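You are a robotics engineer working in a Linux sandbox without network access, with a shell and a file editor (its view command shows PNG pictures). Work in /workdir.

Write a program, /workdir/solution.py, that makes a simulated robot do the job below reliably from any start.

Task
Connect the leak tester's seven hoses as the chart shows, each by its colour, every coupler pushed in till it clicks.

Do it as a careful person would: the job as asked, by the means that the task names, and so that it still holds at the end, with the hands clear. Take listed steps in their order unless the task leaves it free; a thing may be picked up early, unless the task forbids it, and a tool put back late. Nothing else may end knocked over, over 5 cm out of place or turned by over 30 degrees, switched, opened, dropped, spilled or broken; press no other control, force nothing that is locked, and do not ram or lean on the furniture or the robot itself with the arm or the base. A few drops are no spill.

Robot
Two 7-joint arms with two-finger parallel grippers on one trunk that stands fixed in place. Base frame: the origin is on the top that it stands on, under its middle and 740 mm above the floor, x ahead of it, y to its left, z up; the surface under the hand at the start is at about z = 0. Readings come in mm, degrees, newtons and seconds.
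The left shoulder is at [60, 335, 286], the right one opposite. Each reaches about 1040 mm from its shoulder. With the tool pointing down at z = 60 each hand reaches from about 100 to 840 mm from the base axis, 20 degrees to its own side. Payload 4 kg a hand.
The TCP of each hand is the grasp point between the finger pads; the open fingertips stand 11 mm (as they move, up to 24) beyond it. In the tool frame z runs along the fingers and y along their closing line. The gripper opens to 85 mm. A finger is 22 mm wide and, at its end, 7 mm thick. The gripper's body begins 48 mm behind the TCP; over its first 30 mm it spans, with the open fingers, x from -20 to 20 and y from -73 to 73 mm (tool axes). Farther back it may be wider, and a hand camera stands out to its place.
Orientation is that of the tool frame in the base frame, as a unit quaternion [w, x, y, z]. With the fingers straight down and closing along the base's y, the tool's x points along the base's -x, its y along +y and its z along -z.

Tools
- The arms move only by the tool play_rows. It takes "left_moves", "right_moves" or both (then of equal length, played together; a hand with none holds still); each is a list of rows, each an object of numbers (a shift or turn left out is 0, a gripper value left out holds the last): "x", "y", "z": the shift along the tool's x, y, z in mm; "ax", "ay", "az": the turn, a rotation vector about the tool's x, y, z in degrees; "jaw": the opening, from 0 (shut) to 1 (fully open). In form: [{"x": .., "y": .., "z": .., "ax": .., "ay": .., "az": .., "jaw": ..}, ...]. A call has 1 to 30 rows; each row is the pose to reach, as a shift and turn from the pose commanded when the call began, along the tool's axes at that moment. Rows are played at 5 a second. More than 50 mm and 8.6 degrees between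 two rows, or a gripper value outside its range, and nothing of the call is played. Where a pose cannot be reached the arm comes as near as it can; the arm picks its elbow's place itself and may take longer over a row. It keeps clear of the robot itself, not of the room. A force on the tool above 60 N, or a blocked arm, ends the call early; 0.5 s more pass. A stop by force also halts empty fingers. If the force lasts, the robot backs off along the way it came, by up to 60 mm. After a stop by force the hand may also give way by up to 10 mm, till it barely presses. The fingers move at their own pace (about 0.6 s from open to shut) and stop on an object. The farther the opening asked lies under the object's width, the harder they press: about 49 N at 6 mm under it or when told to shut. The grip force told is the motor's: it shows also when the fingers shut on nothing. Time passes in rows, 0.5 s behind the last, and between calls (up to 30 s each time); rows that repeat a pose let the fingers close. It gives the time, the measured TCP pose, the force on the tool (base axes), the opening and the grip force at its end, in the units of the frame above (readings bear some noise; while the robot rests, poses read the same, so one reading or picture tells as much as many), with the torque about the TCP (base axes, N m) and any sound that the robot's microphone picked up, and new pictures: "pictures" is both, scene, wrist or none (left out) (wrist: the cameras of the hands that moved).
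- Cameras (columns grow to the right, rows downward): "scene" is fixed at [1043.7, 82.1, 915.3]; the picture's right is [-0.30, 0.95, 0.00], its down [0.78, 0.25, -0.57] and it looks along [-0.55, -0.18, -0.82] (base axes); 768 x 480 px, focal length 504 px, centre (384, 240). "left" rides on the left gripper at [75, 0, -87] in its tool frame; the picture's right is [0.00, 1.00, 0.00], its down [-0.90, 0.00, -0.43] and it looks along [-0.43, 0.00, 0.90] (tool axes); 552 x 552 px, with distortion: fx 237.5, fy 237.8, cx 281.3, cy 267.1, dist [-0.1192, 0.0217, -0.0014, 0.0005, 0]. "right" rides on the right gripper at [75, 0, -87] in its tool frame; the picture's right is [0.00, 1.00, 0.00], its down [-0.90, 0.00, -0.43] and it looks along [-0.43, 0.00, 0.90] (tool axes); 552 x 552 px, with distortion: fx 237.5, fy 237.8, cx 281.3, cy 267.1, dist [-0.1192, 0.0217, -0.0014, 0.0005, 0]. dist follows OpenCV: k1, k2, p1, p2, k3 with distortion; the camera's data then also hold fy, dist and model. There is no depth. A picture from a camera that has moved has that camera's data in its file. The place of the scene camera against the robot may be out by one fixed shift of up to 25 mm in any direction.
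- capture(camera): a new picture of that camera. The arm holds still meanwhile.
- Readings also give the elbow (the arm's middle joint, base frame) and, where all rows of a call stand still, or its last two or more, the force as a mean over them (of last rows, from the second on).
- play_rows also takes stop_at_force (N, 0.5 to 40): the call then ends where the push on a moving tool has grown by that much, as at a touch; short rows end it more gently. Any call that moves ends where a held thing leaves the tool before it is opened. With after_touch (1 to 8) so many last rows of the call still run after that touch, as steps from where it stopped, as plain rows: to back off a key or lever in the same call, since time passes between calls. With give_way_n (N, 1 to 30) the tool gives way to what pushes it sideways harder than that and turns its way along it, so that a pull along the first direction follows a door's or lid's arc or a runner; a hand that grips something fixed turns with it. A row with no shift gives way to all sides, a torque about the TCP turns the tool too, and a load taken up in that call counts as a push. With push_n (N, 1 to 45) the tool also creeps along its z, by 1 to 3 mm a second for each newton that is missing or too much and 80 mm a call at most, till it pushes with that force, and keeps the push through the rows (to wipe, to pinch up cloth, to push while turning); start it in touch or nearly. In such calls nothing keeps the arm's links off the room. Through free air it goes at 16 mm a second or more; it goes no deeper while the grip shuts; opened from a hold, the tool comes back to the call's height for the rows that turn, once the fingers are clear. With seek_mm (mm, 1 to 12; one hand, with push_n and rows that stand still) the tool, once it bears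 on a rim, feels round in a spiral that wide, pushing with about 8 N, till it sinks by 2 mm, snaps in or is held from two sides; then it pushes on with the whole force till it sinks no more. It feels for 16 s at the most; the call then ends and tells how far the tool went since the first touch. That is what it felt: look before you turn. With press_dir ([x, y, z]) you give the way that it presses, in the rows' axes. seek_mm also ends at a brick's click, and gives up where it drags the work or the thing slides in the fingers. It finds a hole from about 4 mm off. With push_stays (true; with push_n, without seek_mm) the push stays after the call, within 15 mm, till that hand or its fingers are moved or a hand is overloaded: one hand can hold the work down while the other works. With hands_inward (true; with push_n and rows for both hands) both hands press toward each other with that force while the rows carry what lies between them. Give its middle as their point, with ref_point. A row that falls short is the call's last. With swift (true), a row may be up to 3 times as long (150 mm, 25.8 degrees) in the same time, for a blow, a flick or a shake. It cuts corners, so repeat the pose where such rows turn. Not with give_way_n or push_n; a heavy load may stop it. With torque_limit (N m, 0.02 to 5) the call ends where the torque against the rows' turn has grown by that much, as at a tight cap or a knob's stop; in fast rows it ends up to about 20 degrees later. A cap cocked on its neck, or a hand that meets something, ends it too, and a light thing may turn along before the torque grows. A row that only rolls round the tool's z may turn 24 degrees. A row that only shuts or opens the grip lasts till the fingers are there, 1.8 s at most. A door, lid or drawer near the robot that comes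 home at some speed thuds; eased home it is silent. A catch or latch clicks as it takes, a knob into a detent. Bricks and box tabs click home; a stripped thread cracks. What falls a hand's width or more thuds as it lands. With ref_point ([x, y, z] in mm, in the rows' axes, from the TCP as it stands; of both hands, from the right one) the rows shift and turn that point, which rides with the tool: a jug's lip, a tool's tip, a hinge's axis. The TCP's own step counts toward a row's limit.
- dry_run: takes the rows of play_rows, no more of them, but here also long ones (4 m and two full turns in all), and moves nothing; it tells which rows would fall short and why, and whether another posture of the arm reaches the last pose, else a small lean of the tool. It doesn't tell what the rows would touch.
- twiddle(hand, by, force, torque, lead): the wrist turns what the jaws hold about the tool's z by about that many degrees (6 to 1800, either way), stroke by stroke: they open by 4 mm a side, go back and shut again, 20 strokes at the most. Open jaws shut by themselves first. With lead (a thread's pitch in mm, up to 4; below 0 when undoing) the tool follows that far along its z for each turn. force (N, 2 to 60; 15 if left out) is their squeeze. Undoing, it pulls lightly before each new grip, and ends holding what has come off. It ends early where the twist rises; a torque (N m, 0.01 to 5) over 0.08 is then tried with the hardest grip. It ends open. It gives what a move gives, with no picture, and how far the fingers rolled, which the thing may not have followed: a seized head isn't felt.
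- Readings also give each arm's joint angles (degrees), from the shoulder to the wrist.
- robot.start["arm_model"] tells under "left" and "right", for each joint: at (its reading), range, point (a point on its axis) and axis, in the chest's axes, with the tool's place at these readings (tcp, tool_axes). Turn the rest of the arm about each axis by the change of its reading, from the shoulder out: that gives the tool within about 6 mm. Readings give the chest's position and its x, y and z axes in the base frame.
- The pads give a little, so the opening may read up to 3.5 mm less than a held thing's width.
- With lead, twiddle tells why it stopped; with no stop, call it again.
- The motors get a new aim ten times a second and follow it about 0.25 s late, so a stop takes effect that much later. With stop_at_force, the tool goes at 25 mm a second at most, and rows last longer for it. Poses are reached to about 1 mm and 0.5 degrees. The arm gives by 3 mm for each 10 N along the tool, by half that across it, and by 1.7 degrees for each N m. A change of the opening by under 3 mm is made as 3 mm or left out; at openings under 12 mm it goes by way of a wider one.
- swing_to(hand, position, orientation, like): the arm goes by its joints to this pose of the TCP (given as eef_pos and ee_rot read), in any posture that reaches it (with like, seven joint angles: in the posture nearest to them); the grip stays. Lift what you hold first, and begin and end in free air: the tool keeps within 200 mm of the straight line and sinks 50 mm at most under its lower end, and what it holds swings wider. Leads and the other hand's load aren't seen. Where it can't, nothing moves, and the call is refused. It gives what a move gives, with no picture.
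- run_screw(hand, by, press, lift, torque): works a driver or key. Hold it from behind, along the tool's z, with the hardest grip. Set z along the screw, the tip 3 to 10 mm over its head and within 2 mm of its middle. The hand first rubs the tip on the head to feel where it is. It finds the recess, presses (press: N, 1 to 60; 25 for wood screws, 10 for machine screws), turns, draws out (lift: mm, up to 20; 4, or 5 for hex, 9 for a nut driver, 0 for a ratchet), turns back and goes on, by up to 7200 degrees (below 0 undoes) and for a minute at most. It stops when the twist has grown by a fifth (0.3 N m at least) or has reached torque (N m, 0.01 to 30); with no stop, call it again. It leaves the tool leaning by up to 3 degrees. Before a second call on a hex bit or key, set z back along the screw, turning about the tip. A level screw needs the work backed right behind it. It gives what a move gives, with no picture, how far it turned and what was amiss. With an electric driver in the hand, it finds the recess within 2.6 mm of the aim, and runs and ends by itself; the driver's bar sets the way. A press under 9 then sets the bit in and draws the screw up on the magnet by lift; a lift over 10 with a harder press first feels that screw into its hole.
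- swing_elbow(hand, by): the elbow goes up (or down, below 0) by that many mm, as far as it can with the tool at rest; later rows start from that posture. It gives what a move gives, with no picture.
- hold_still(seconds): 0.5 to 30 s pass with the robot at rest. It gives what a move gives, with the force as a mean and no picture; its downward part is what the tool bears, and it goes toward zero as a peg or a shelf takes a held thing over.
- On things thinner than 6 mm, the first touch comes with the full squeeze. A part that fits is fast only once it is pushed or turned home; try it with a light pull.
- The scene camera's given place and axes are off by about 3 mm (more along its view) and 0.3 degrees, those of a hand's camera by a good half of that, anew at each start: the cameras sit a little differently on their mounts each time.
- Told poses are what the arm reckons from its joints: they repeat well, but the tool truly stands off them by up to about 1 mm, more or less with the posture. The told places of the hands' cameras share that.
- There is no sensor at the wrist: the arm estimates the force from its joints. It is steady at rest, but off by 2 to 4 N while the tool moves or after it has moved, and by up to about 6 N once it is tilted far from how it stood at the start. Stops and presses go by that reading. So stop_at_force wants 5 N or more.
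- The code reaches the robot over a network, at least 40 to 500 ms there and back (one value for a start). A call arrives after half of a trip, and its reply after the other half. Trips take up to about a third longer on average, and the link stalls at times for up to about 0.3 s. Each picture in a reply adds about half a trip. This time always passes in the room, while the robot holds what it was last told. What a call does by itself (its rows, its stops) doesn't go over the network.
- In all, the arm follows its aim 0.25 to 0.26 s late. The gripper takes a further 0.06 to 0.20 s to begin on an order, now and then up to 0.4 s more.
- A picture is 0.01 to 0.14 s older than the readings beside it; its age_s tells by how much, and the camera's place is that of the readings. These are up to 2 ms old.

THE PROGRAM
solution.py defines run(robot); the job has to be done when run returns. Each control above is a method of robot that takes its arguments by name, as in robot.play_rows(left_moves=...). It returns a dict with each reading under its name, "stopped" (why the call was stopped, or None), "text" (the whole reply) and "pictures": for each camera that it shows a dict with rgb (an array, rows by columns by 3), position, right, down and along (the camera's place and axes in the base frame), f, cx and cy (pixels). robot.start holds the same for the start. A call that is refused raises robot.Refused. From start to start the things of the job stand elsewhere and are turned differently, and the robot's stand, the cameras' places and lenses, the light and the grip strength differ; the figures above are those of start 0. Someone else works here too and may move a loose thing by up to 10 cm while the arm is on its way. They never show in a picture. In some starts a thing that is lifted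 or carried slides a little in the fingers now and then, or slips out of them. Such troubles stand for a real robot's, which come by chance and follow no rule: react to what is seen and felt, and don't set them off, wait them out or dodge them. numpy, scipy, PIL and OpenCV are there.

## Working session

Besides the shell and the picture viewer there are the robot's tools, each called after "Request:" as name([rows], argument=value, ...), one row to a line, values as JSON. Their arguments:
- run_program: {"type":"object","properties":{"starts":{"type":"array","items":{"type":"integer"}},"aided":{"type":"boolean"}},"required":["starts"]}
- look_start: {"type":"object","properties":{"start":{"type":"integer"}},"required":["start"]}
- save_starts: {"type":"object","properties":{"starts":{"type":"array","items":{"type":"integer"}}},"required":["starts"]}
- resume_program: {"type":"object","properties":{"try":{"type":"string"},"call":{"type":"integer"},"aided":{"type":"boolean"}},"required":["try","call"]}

Start 0 reads:
time: 0.0
left_eef_pos: [430.9, 159.8, 381.4]
left_ee_rot: [0.001, 0.0, 1.0, -0.001]
left_contact_force: [0.0, 0.0, 0.0]
left_wrist_torque: [0.0, 0.0, 0.0]
left_opening: 85.2
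left_finger_force: 0.1
left_joint angles: [1.0, 15.4, -32.3, 77.3, 8.1, 89.5, 147.6]
left_elbow: [169.1, 333.9, 692.2]
right_eef_pos: [486.9, -241.1, 329.6]
right_ee_rot: [0.0, 0.001, 1.0, 0.0]
right_contact_force: [0.0, 0.0, 0.0]
right_wrist_torque: [0.0, 0.0, 0.0]
right_opening: 85.2
right_finger_force: 0.1
right_joint angles: [-27.3, 29.8, -65.2, 80.1, 26.9, 86.8, 143.6]
right_elbow: [237.0, -432.0, 653.9]
chest position: [-0.0, -0.0, 285.7]
chest axes: [[1.0, -0.0002, 0.0], [0.0002, 1.0, 0.0], [0.0, 0.0, 1.0]]
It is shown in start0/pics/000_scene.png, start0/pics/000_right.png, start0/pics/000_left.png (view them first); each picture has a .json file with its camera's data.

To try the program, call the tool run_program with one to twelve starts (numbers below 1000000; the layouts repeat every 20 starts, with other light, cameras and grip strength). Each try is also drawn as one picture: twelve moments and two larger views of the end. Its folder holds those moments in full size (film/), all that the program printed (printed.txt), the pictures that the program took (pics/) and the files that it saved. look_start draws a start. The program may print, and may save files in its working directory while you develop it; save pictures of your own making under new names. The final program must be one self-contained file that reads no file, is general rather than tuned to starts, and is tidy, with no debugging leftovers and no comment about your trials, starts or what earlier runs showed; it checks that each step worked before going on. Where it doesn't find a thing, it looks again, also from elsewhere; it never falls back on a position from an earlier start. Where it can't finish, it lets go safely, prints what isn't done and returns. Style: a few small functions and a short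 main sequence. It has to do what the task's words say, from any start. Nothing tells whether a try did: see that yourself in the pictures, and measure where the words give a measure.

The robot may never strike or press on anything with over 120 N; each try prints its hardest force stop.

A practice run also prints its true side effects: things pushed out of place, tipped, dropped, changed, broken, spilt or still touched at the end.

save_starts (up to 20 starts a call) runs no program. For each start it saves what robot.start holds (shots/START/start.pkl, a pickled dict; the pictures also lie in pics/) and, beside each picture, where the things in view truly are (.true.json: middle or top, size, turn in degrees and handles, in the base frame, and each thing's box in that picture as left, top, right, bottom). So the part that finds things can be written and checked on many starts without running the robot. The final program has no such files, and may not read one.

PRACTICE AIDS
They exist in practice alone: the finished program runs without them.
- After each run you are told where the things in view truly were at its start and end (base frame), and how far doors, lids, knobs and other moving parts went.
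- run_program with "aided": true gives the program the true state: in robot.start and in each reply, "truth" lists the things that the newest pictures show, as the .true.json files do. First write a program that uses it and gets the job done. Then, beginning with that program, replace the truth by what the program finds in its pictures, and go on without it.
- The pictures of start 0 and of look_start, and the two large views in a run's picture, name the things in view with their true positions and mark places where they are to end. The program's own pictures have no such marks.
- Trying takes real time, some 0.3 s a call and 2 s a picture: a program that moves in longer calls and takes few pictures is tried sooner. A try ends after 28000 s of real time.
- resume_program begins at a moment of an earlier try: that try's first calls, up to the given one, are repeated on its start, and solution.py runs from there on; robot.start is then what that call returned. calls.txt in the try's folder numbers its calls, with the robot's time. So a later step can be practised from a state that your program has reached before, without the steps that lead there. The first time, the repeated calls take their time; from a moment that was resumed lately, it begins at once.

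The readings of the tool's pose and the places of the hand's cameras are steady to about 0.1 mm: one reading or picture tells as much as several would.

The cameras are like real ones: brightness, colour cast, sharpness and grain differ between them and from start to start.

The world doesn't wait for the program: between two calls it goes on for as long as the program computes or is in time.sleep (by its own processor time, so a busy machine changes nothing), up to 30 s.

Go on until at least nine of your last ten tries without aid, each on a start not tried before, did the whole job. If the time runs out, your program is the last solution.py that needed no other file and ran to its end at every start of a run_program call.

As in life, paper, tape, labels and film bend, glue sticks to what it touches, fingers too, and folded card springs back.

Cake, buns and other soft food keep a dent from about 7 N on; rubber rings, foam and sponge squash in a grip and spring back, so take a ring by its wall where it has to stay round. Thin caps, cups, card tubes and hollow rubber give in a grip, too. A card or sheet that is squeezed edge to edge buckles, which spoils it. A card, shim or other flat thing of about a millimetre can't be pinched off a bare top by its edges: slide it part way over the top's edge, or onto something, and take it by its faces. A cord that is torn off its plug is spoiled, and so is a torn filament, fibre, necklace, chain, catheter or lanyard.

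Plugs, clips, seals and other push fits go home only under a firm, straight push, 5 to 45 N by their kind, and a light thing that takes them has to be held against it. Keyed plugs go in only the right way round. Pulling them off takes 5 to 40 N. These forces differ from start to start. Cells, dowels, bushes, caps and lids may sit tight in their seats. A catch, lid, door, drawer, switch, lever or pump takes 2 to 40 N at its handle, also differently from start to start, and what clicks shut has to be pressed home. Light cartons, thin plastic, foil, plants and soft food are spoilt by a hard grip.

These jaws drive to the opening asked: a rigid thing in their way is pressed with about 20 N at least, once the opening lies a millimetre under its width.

```bash
cd /workdir; ls -laR . | head -50; cat start0/pics/*.json; nproc; free -g; python3 -c "import cv2, scipy, numpy; print(cv2.__version__, scipy.__version__, numpy.__version__)"
```

```text
.:
total 16
drwxr-xr-x  4 agent agent 4096 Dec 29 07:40 .
drwxr-xr-x 22 root  root  4096 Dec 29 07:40 ..
drwxr-xr-x  2 agent agent 4096 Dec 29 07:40 pics
drwxr-xr-x  3 agent agent 4096 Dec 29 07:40 start0

./pics:
total 8
drwxr-xr-x 2 agent agent 4096 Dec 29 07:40 .
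drwxr-xr-x 4 agent agent 4096 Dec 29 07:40 ..

./start0:
total 12
drwxr-xr-x 3 agent agent 4096 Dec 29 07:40 .
drwxr-xr-x 4 agent agent 4096 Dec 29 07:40 ..
drwxr-xr-x 2 agent agent 4096 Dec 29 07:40 pics

./start0/pics:
total 1472
drwxr-xr-x 2 agent agent   4096 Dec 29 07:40 .
drwxr-xr-x 3 agent agent   4096 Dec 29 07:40 ..
-rw-r--r-- 1 agent agent    272 Jan  1  1970 000_left.json
-rw-r--r-- 1 agent agent 456144 Jan  1  1970 000_left.png
-rw-r--r-- 1 agent agent    273 Jan  1  1970 000_right.json
-rw-r--r-- 1 agent agent 414134 Jan  1  1970 000_right.png
-rw-r--r-- 1 agent agent    194 Jan  1  1970 000_scene.json
-rw-r--r-- 1 agent agent 610164 Jan  1  1970 000_scene.png
{"position": [356.7, 159.9, 468.2], "right": [0.0009, 1.0, -0.0012], "down": [0.9017, -0.0002, 0.4325], "along": [0.4325, -0.0015, -0.9017], "f": 237.5, "cx": 281.3, "cy": 267.1, "fy": 237.8, "dist": [-0.1192, 0.0217, -0.0014, 0.0005, 0], "model": "radial", "age_s": 0.04}{"position": [410.8, -242.5, 416.3], "right": [0.0026, 1.0, 0.0005], "down": [0.9023, -0.0025, 0.4312], "along": [0.4312, -0.0006, -0.9023], "f": 237.5, "cx": 281.3, "cy": 267.1, "fy": 237.8, "dist": [-0.1192, 0.0217, -0.0014, 0.0005, 0], "model": "radial", "age_s": 0.024}{"position": [1043.7, 82.1, 915.3], "right": [-0.3049, 0.9524, 0.0], "down": [0.7796, 0.2496, -0.5744], "along": [-0.5471, -0.1752, -0.8185], "f": 503.5, "cx": 384.0, "cy": 240.0, "age_s": 0.02}2
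               total        used        free      shared  buff/cache   available
Mem:               3           0           3           0           0           3
Swap:              0           0           0
4.12.0 1.16.1 2.3.5
```

View /workdir/start0/pics/000_scene.png

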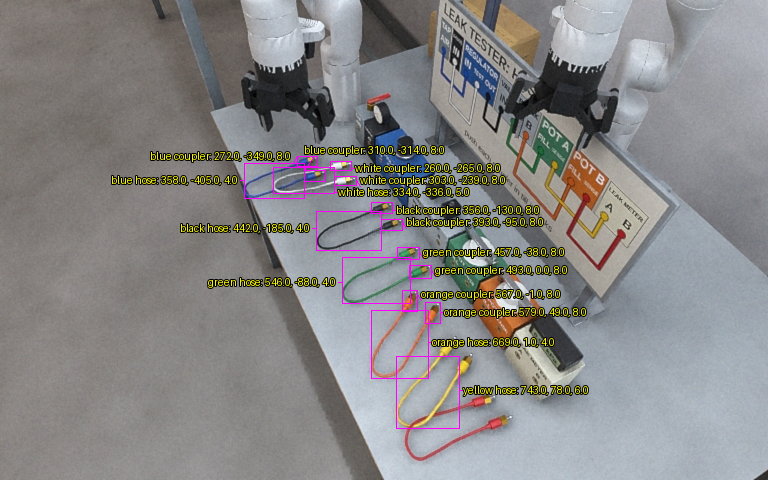

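View /workdir/start0/pics/000_right.png

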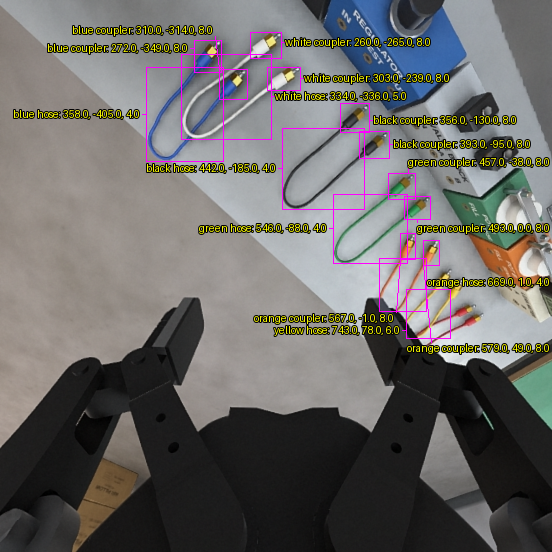

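View /workdir/start0/pics/000_left.png

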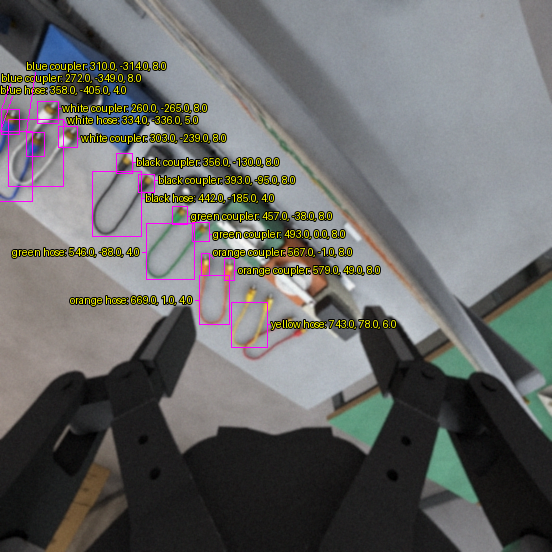

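Request:
save_starts(starts=[0,1,2,3,4,5,6,7,8,9,10,11,12,13,14,15,16,17,18,19])

```text
shots/0: start.pkl, pics/000_scene.true.json, pics/000_right.true.json, pics/000_left.true.json
shots/1: start.pkl, pics/000_scene.true.json, pics/000_right.true.json, pics/000_left.true.json
shots/2: start.pkl, pics/000_scene.true.json, pics/000_right.true.json, pics/000_left.true.json
shots/3: start.pkl, pics/000_scene.true.json, pics/000_right.true.json, pics/000_left.true.json
shots/4: start.pkl, pics/000_scene.true.json, pics/000_right.true.json, pics/000_left.true.json
shots/5: start.pkl, pics/000_scene.true.json, pics/000_right.true.json, pics/000_left.true.json
shots/6: start.pkl, pics/000_scene.true.json, pics/000_right.true.json, pics/000_left.true.json
shots/7: start.pkl, pics/000_scene.true.json, pics/000_right.true.json, pics/000_left.true.json
shots/8: start.pkl, pics/000_scene.true.json, pics/000_right.true.json, pics/000_left.true.json
shots/9: start.pkl, pics/000_scene.true.json, pics/000_right.true.json, pics/000_left.true.json
shots/10: start.pkl, pics/000_scene.true.json, pics/000_right.true.json, pics/000_left.true.json
shots/11: start.pkl, pics/000_scene.true.json, pics/000_right.true.json, pics/000_left.true.json
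shots/12: start.pkl, pics/000_scene.true.json, pics/000_right.true.json, pics/000_left.true.json
shots/13: start.pkl, pics/000_scene.true.json, pics/000_right.true.json, pics/000_left.true.json
shots/14: start.pkl, pics/000_scene.true.json, pics/000_right.true.json, pics/000_left.true.json
shots/15: start.pkl, pics/000_scene.true.json, pics/000_right.true.json, pics/000_left.true.json
shots/16: start.pkl, pics/000_scene.true.json, pics/000_right.true.json, pics/000_left.true.json
shots/17: start.pkl, pics/000_scene.true.json, pics/000_right.true.json, pics/000_left.true.json
shots/18: start.pkl, pics/000_scene.true.json, pics/000_right.true.json, pics/000_left.true.json
shots/19: start.pkl, pics/000_scene.true.json, pics/000_right.true.json, pics/000_left.true.json
```

Request:
look_start(start=1)

```text
time: 0.0
left_eef_pos: [451.6, 85.6, 305.4]
left_ee_rot: [0.0, 0.0, 1.0, 0.0]
left_contact_force: [0.0, 0.0, 0.0]
left_wrist_torque: [0.0, 0.0, 0.0]
left_opening: 85.2
left_finger_force: 0.1
left_joint angles: [18.5, 22.9, -20.2, 79.6, 7.9, 78.9, 141.3]
left_elbow: [214.9, 284.1, 674.2]
right_eef_pos: [332.8, -175.3, 387.2]
right_ee_rot: [0.0, 0.0, 1.0, 0.0]
right_contact_force: [0.0, 0.0, 0.0]
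right_wrist_torque: [0.0, 0.0, 0.0]
right_opening: 85.2
right_finger_force: 0.1
right_joint angles: [28.0, 0.0, -1.3, 91.8, 0.0, 88.2, 150.7]
right_elbow: [61.9, -334.9, 707.0]
chest position: [0.1, 0.1, 286.0]
chest axes: [[1.0, -0.0002, 0.0], [0.0002, 1.0, 0.0], [0.0, 0.0, 1.0]]
pictures: runs/002_start1/pics/000_scene.png, runs/002_start1/pics/000_right.png, runs/002_start1/pics/000_left.png
```

```bash
cd /workdir; ls shots/0 shots/0/pics; cat shots/0/pics/000_scene.true.json; echo; python3 -c "
import pickle
s=pickle.load(open('shots/0/start.pkl','rb'))
for k,v in s.items():
    if k=='pictures':
        for c,p in v.items(): print(c,{a:(b if a!='rgb' else b.shape) for a,b in p.items()})
    else: print(k,v)
"
```

```text
shots/0:
pics
start.pkl

shots/0/pics:
000_left.json
000_left.png
000_left.true.json
000_right.json
000_right.png
000_right.true.json
000_scene.json
000_scene.png
000_scene.true.json
{"time_s": 0.0, "things": [{"name": "blue hose", "centre": [358.0, -405.0, 4.0], "corners": [[288.0, -367.0, 8.0], [385.0, -459.0, 3.0], [412.0, -439.0, 3.0], [326.0, -332.0, 8.0]], "top_z": 8.0, "box": [244, 163, 304, 198]}, {"name": "blue coupler", "centre": [272.0, -349.0, 8.0], "size": [16.0, 17.0, 52.0], "yaw": 42.0, "tilt": 91, "foot_top_z": [-1.0, 18.0], "box": [297, 156, 317, 166]}, {"name": "blue coupler", "centre": [310.0, -314.0, 8.0], "size": [16.0, 17.0, 52.0], "yaw": 42.0, "tilt": 91, "foot_top_z": [0.0, 17.0], "box": [304, 170, 325, 181]}, {"name": "white hose", "centre": [334.0, -336.0, 5.0], "corners": [[273.0, -285.0, 8.0], [357.0, -395.0, 6.0], [382.0, -379.0, 8.0], [315.0, -259.0, 8.0]], "top_z": 8.0, "box": [273, 167, 334, 193]}, {"name": "white coupler", "centre": [260.0, -265.0, 8.0], "size": [16.0, 17.0, 52.0], "yaw": 32.0, "tilt": 91, "foot_top_z":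 [-1.0, 18.0], "box": [330, 161, 351, 170]}, {"name": "white coupler", "centre": [303.0, -239.0, 8.0], "size": [16.0, 17.0, 52.0], "yaw": 30.0, "tilt": 91, "foot_top_z": [-1.0, 18.0], "box": [334, 176, 356, 185]}, {"name": "black hose", "centre": [442.0, -185.0, 4.0], "corners": [[372.0, -148.0, 8.0], [476.0, -238.0, 3.0], [497.0, -217.0, 3.0], [410.0, -112.0, 8.0]], "top_z": 8.0, "box": [316, 211, 381, 250]}, {"name": "black coupler", "centre": [356.0, -130.0, 8.0], "size": [16.0, 17.0, 52.0], "yaw": 43.0, "tilt": 91, "foot_top_z": [0.0, 17.0], "box": [371, 202, 392, 213]}, {"name": "black coupler", "centre": [393.0, -95.0, 8.0], "size": [16.0, 17.0, 52.0], "yaw": 43.0, "tilt": 91, "foot_top_z": [0.0, 17.0], "box": [381, 219, 402, 230]}, {"name": "green hose", "centre": [546.0, -88.0, 4.0], "corners": [[510.0, -17.0, 8.0], [474.0, -54.0, 8.0], [582.0, -139.0, 3.0], [602.0, -117.0, 3.0]], "top_z": 8.0, "box": [342, 257, 410, 303]}, {"name": "green coupler", "centre": [457.0, -38.0, 8.0], "size": [16.0, 17.0, 52.0], "yaw": 46.0, "tilt": 91, "foot_top_z": [0.0, 17.0], "box": [397, 247, 419, 259]}, {"name": "green coupler", "centre": [493.0, 0.0, 8.0], "size": [16.0, 17.0, 52.0], "yaw": 46.0, "tilt": 91, "foot_top_z": [0.0, 17.0], "box": [409, 265, 431, 278]}, {"name": "orange hose", "centre": [669.0, 1.0, 4.0], "corners": [[602.0, 44.0, 8.0], [590.0, -7.0, 8.0], [722.0, -29.0, 3.0], [725.0, 6.0, 3.0]], "top_z": 8.0, "box": [371, 310, 428, 378]}, {"name": "orange coupler", "centre": [567.0, -1.0, 8.0], "size": [16.0, 17.0, 52.0], "yaw": 76.0, "tilt": 91, "foot_top_z": [0.0, 17.0], "box": [402, 290, 417, 311]}, {"name": "orange coupler", "centre": [579.0, 49.0, 8.0], "size": [16.0, 17.0, 52.0], "yaw": 76.0, "tilt": 91, "foot_top_z": [0.0, 17.0], "box": [425, 302, 440, 323]},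 {"name": "yellow hose", "centre": [743.0, 78.0, 6.0], "corners": [[686.0, 126.0, 10.0], [661.0, 86.0, 8.0], [787.0, 39.0, 3.0], [799.0, 76.0, 6.0]], "top_z": 10.0, "box": [396, 356, 459, 428]}]}
stopped None
text time: 0.0
left_eef_pos: [430.9, 159.8, 381.4]
left_ee_rot: [0.001, 0.0, 1.0, -0.001]
left_contact_force: [0.0, 0.0, 0.0]
left_wrist_torque: [0.0, 0.0, 0.0]
left_opening: 85.2
left_finger_force: 0.1
left_joint angles: [1.0, 15.4, -32.3, 77.3, 8.1, 89.5, 147.6]
left_elbow: [169.1, 333.9, 692.2]
right_eef_pos: [486.9, -241.1, 329.6]
right_ee_rot: [0.0, 0.001, 1.0, 0.0]
right_contact_force: [0.0, 0.0, 0.0]
right_wrist_torque: [0.0, 0.0, 0.0]
right_opening: 85.2
right_finger_force: 0.1
right_joint angles: [-27.3, 29.8, -65.2, 80.1, 26.9, 86.8, 143.6]
right_elbow: [237.0, -432.0, 653.9]
chest position: [-0.0, -0.0, 285.7]
chest axes: [[1.0, -0.0002, 0.0], [0.0002, 1.0, 0.0], [0.0, 0.0, 1.0]]
time 0.0
left_eef_pos [430.9, 159.8, 381.4]
left_ee_rot [0.001, 0.0, 1.0, -0.001]
left_contact_force [0.0, 0.0, 0.0]
left_wrist_torque [0.0, 0.0, 0.0]
left_opening 85.2
left_finger_force 0.1
left_joint angles [1.0, 15.4, -32.3, 77.3, 8.1, 89.5, 147.6]
left_elbow [169.1, 333.9, 692.2]
right_eef_pos [486.9, -241.1, 329.6]
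right_ee_rot [0.0, 0.001, 1.0, 0.0]
right_contact_force [0.0, 0.0, 0.0]
right_wrist_torque [0.0, 0.0, 0.0]
right_opening 85.2
right_finger_force 0.1
right_joint angles [-27.3, 29.8, -65.2, 80.1, 26.9, 86.8, 143.6]
right_elbow [237.0, -432.0, 653.9]
chest position [-0.0, -0.0, 285.7]
chest axes [[1.0, -0.0002, 0.0], [0.0002, 1.0, 0.0], [0.0, 0.0, 1.0]]
scene {'position': array([1043.7,   82.1,  915.3]), 'right': array([-0.3049,  0.9524,  0.    ]), 'down': array([ 0.7796,  0.2496, -0.5744]), 'along': array([-0.5471, -0.1752, -0.8185]), 'f': 503.5, 'cx': 384.0, 'cy': 240.0, 'age_s': 0.02, 'rgb': (480, 768, 3)}
right {'position': array([ 410.8, -242.5,  416.3]), 'right': array([2.6e-03, 1.0e+00, 5.0e-04]), 'down': array([ 0.9023, -0.0025,  0.4312]), 'along': array([ 4.312e-01, -6.000e-04, -9.023e-01]), 'f': 237.5, 'cx': 281.3, 'cy': 267.1, 'fy': 237.8, 'dist': array([-0.1192,  0.0217, -0.0014,  0.0005,  0.    ]), 'model': 'radial', 'age_s': 0.024, 'rgb': (552, 552, 3)}
left {'position': array([356.7, 159.9, 468.2]), 'right': array([ 9.0e-04,  1.0e+00, -1.2e-03]), 'down': array([ 9.017e-01, -2.000e-04,  4.325e-01]), 'along': array([ 0.4325, -0.0015, -0.9017]), 'f': 237.5, 'cx': 281.3, 'cy': 267.1, 'fy': 237.8, 'dist': array([-0.1192,  0.0217, -0.0014,  0.0005,  0.    ]), 'model': 'radial', 'age_s': 0.04, 'rgb': (552, 552, 3)}
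arm_model {'left': {'at': [1.01, 15.43, -32.28, 77.29, 8.14, 89.48, 147.58], 'range': [[-175.0, 175.0], [-126.0, 126.0], [-175.0, 175.0], [2.0, 145.0], [-175.0, 175.0], [-117.0, 117.0], [-175.0, 175.0]], 'point': [[60.0, 330.0, -128.3], [60.1, 335.4, 0.0], [116.2, 340.8, 202.8], [168.7, 334.5, 406.5], [341.3, 217.4, 405.9], [430.7, 160.5, 405.2], [430.8, 160.2, 237.7]], 'axis': [[0.0, 0.0, -1.0], [0.0175, 0.9998, 0.0], [0.266, -0.0047, 0.964], [0.5296, 0.8363, -0.1421], [0.8443, -0.5359, -0.0072], [0.5359, 0.8443, -0.0004], [0.0012, -0.0013, -1.0]], 'slides': [False, False, False, False, False, False, False], 'tcp': [431.0, 160.0, 95.7], 'tool_axes': [[-1.0, -0.0003, -0.0012], [-0.0003, 1.0, -0.0013], [0.0012, -0.0013, -1.0]]}, 'right': {'at': [-27.31, 29.82, -65.24, 80.05, 26.89, 86.83, 143.64], 'range': [[-175.0, 175.0], [-126.0, 126.0], [-175.0, 175.0], [2.0, 145.0], [-175.0, 175.0], [-117.0, 117.0], [-175.0, 175.0]], 'point': [[60.0, -330.0, -128.3], [57.5, -334.8, 0.0], [147.6, -388.4, 182.6], [237.3, -431.8, 368.0], [401.8, -303.9, 359.3], [486.9, -241.2, 353.5], [486.8, -241.0, 186.0]], 'axis': [[0.0, 0.0, 1.0], [0.4589, 0.8885, 0.0], [-0.4419, 0.2282, -0.8676], [-0.5078, 0.7336, 0.4516], [-0.8047, -0.5911, 0.0553], [-0.592, 0.806, 0.0001], [0.0, -0.0001, 1.0]], 'slides': [False, False, False, False, False, False, False], 'tcp': [486.8, -241.0, 44.0], 'tool_axes': [[-1.0, 0.0011, 0.0], [0.0011, 1.0, 0.0001], [0.0, 0.0001, -1.0]]}}
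```

```bash
cd /workdir; mkdir -p v; python3 -c "
import cv2,numpy as np
for b in range(5):
    ims=[cv2.imread(f'shots/{i}/pics/000_scene.png') for i in range(b*4,b*4+4)]
    cv2.imwrite(f'v/sc{b}.png',np.vstack([np.hstack(ims[:2]),np.hstack(ims[2:])]))
"
```

```text
(no output)
```

View /workdir/v/sc0.png

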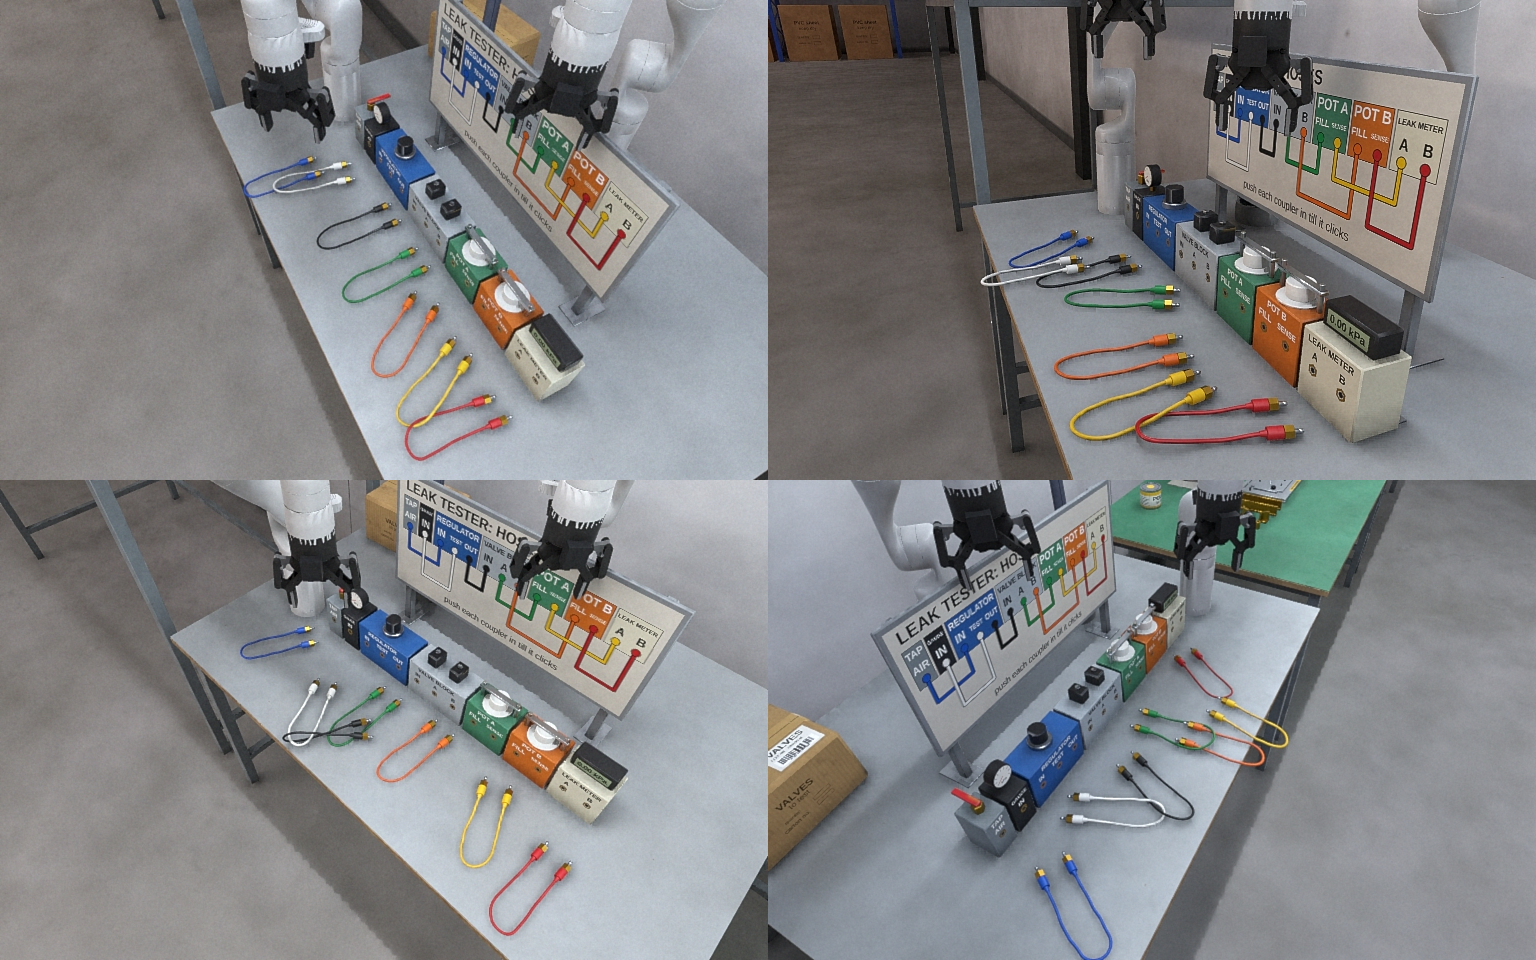

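View /workdir/v/sc1.png

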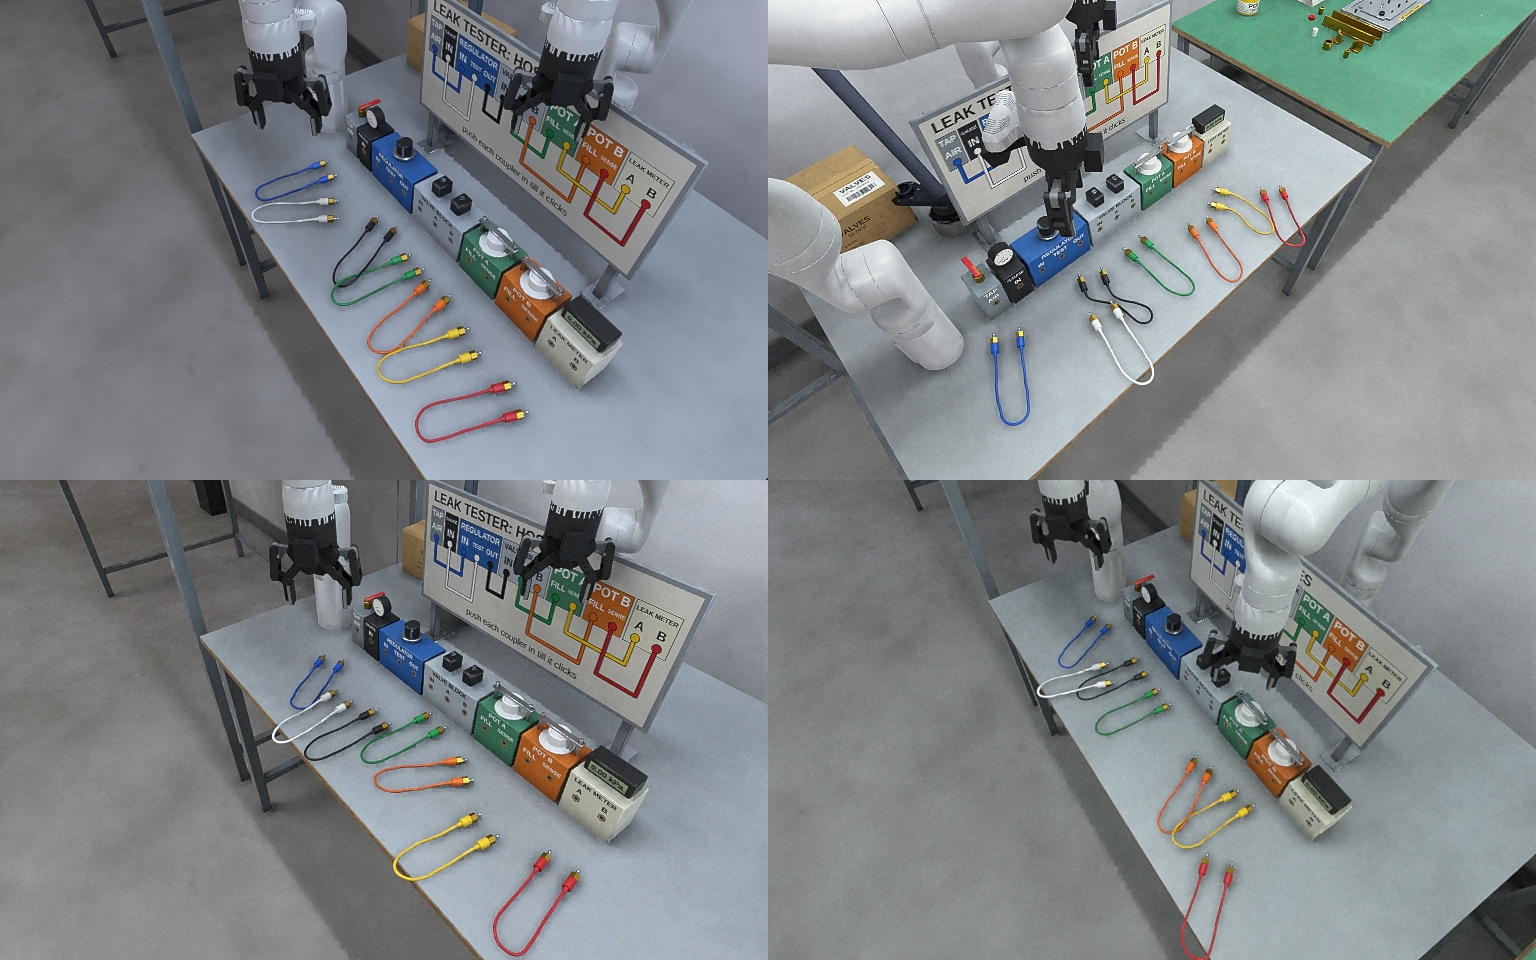

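View /workdir/v/sc2.png

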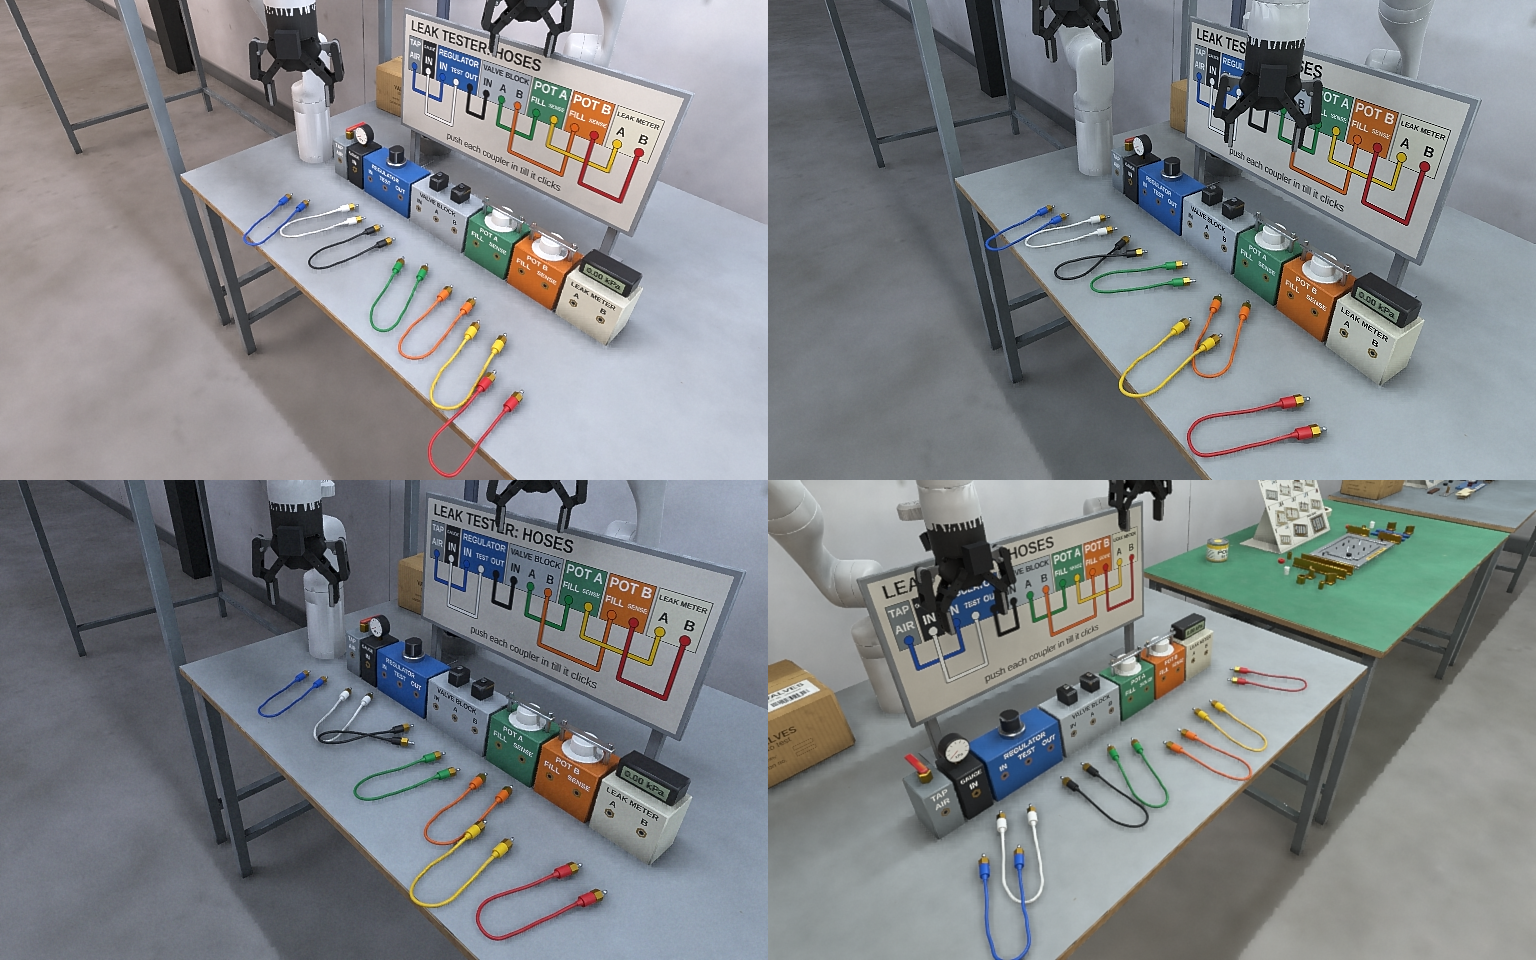

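View /workdir/v/sc3.png

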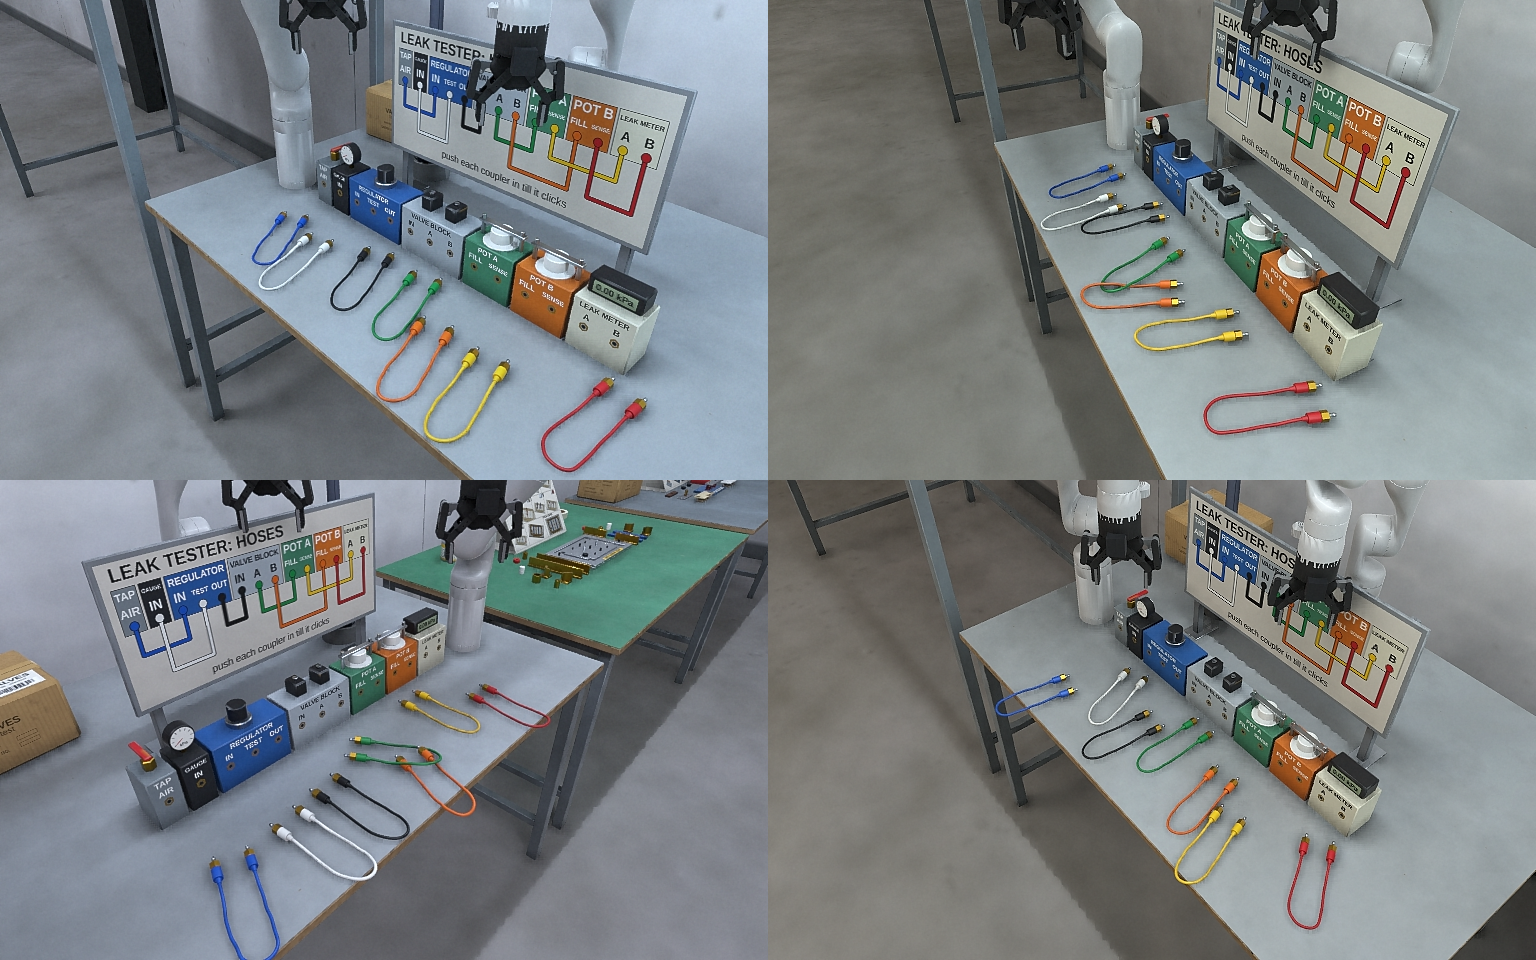

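View /workdir/v/sc4.png

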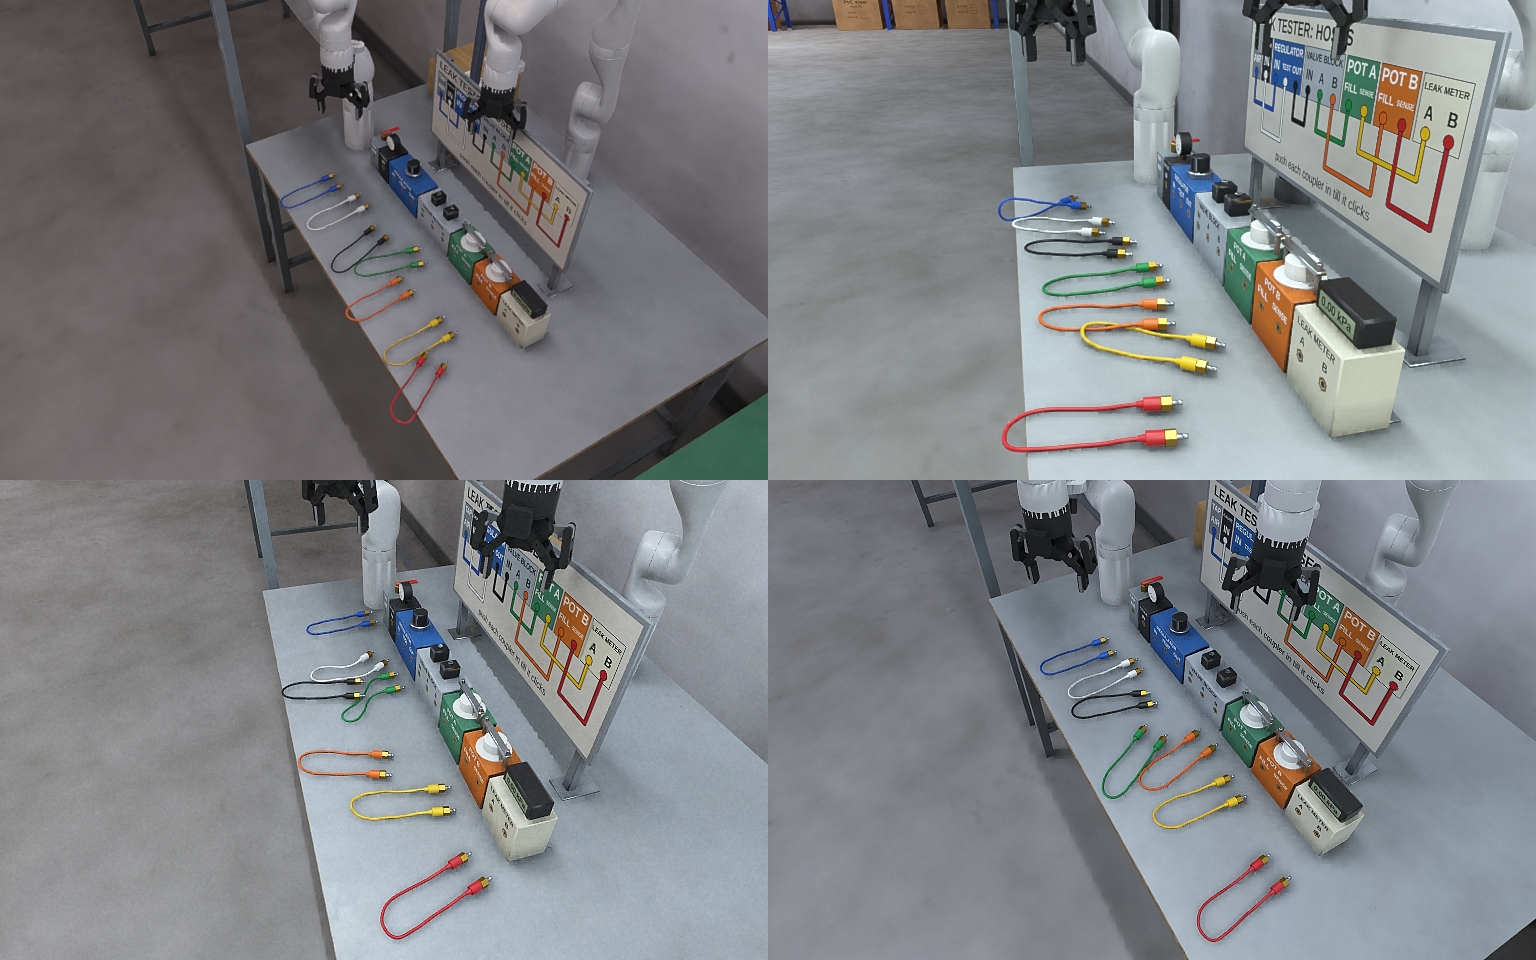

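```bash
cd /workdir; python3 -c "
import cv2,numpy as np,json
a=cv2.imread('shots/10/pics/000_scene.png')[0:400,320:768]
cv2.imwrite('v/a.png',cv2.resize(a,None,fx=3,fy=3,interpolation=cv2.INTER_CUBIC))
for i in range(20):
    names={}
    for c in ['scene','left','right']:
        for t in json.load(open(f'shots/{i}/pics/000_{c}.true.json'))['things']:
            names[(t['name'],tuple(t['centre']))]=t
    print(i,len(names),sorted(set(n for n,_ in names if 'hose' not in n and 'coupler' not in n)))
    cs=[(n.split()[0],c,t['yaw']) for (n,c),t in names.items() if 'coupler' in n]
    print('   ',' '.join(f'{n[:3]}({c[0]:.0f},{c[1]:.0f},{c[2]:.0f};{y:.0f})' for n,c,y in cs))
"
```

```text
0 16 []
    blu(272,-349,8;42) blu(310,-314,8;42) whi(260,-265,8;32) whi(303,-239,8;30) bla(356,-130,8;43) bla(393,-95,8;43) gre(457,-38,8;46) gre(493,0,8;46) ora(567,-1,8;76) ora(579,49,8;76)
1 16 []
    blu(273,-340,8;72) blu(292,-291,8;72) whi(387,-271,8;43) whi(416,-239,9;46) bla(343,-188,8;47) bla(378,-149,8;48) gre(432,-55,8;19) gre(481,-39,8;19) ora(578,4,8;38) ora(619,35,8;38)
2 16 []
    blu(161,-328,8;17) blu(211,-313,8;17) whi(347,-288,8;70) whi(361,-245,8;73) bla(451,-179,8;30) bla(489,-174,10;92) gre(366,-141,8;41) gre(403,-103,8;44) ora(461,-27,8;41) ora(500,7,8;41)
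3 16 []
    blu(754,-206,8;105) blu(741,-156,8;105) whi(655,-132,8;159) whi(611,-110,8;159) bla(578,-14,8;113) bla(554,25,8;115) gre(475,51,8;143) gre(434,82,8;143) ora(541,133,8;140) ora(502,166,8;140)
4 16 []
    blu(232,-314,8;36) blu(274,-283,8;36) whi(345,-263,8;13) whi(396,-251,8;13) bla(391,-151,8;69) bla(412,-106,9;69) gre(474,-75,8;36) gre(504,-42,8;37) ora(534,-20,8;56) ora(564,23,8;56)
5 16 []
    blu(170,-323,8;16) blu(220,-308,8;16) whi(371,-267,8;33) whi(414,-239,8;33) bla(333,-175,8;23) bla(381,-155,8;23) gre(437,-93,8;46) gre(473,-56,8;46) ora(585,-20,8;27) ora(631,4,8;27)
6 16 []
    blu(253,-329,8;75) blu(266,-278,8;75) whi(376,-280,8;50) whi(408,-240,8;51) bla(426,-183,8;42) bla(465,-148,8;42) gre(422,-64,8;40) gre(462,-31,8;40) ora(538,10,8;15) ora(589,23,8;15)
7 16 []
    blu(197,-349,8;70) blu(215,-300,8;70) whi(346,-281,8;32) whi(399,-252,9;26) bla(315,-204,8;39) bla(353,-168,8;41) gre(400,-129,8;41) gre(440,-95,8;41) ora(574,3,8;72) ora(593,41,9;75)
8 16 []
    blu(286,-370,8;62) blu(310,-324,8;62) whi(314,-215,8;23) whi(361,-194,8;24) bla(393,-152,8;33) bla(437,-123,8;33) gre(507,-92,8;69) gre(525,-44,8;69) ora(582,-1,8;54) ora(612,40,8;54)
9 16 []
    blu(300,-386,8;56) blu(329,-344,8;53) whi(314,-258,8;30) whi(359,-231,8;31) bla(396,-186,9;-115) bla(428,-154,8;-157) gre(454,-69,8;18) gre(503,-49,8;17) ora(553,18,8;78) ora(562,69,8;79)
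10 16 []
    blu(203,-360,8;64) blu(226,-314,8;64) whi(272,-248,8;73) whi(287,-199,8;72) bla(389,-116,8;-150) bla(433,-114,9;168) gre(473,-52,8;31) gre(518,-25,8;31) ora(533,29,8;55) ora(562,72,8;55)
11 16 []
    blu(604,-462,8;60) blu(630,-415,9;56) whi(545,-390,8;58) whi(572,-345,8;59) bla(561,-250,8;89) bla(561,-198,8;89) gre(557,-133,8;66) gre(579,-86,8;66) ora(638,-39,8;94) ora(634,13,8;94)
12 16 []
    blu(253,-334,8;77) blu(265,-284,8;77) whi(338,-268,8;62) whi(362,-222,8;62) bla(386,-142,8;68) bla(405,-94,8;69) gre(462,-51,8;63) gre(486,-5,8;63) ora(596,-38,8;64) ora(619,9,8;64)
13 16 []
    blu(214,-315,8;51) blu(247,-274,8;51) whi(337,-262,8;48) whi(372,-224,8;48) bla(335,-151,8;34) bla(378,-122,8;34) gre(458,-90,8;62) gre(486,-48,8;62) ora(570,-34,8;21) ora(615,-17,8;22)
14 16 []
    blu(779,-164,8;113) blu(759,-117,8;113) whi(708,-77,8;140) whi(668,-43,8;140) bla(628,-18,8;138) bla(590,16,8;138) gre(526,47,8;168) gre(476,56,8;169) ora(548,133,8;121) ora(521,178,8;121)
15 16 []
    blu(323,-373,8;33) blu(367,-345,8;33) whi(289,-222,8;64) whi(312,-176,8;64) bla(419,-161,8;38) bla(460,-129,8;38) gre(430,-52,8;45) gre(467,-15,8;45) ora(566,2,8;57) ora(595,45,8;57)
16 16 []
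    blu(254,-367,8;46) blu(290,-330,8;46) whi(313,-267,8;48) whi(347,-228,8;48) bla(423,-186,8;62) bla(448,-140,8;62) gre(462,-54,8;29) gre(507,-28,8;29) ora(575,-68,8;49) ora(609,-29,8;49)
17 16 []
    blu(300,-391,8;79) blu(318,-348,10;147) whi(359,-261,8;18) whi(410,-246,8;22) bla(413,-176,8;25) bla(460,-154,8;25) gre(474,-86,8;44) gre(511,-50,8;44) ora(566,-13,8;32) ora(610,15,9;34)
18 16 []
    blu(151,-328,8;46) blu(187,-291,8;46) whi(318,-220,8;75) whi(331,-169,8;75) bla(417,-193,8;29) bla(463,-168,8;29) gre(360,-134,8;44) gre(398,-98,8;43) ora(588,-24,8;24) ora(635,-3,8;24)
19 16 []
    blu(261,-310,8;41) blu(300,-276,8;41) whi(313,-217,8;43) whi(342,-191,8;48) bla(402,-160,8;19) bla(431,-136,8;27) gre(511,-127,8;74) gre(525,-77,8;74) ora(488,-15,8;56) ora(517,28,8;56)
```

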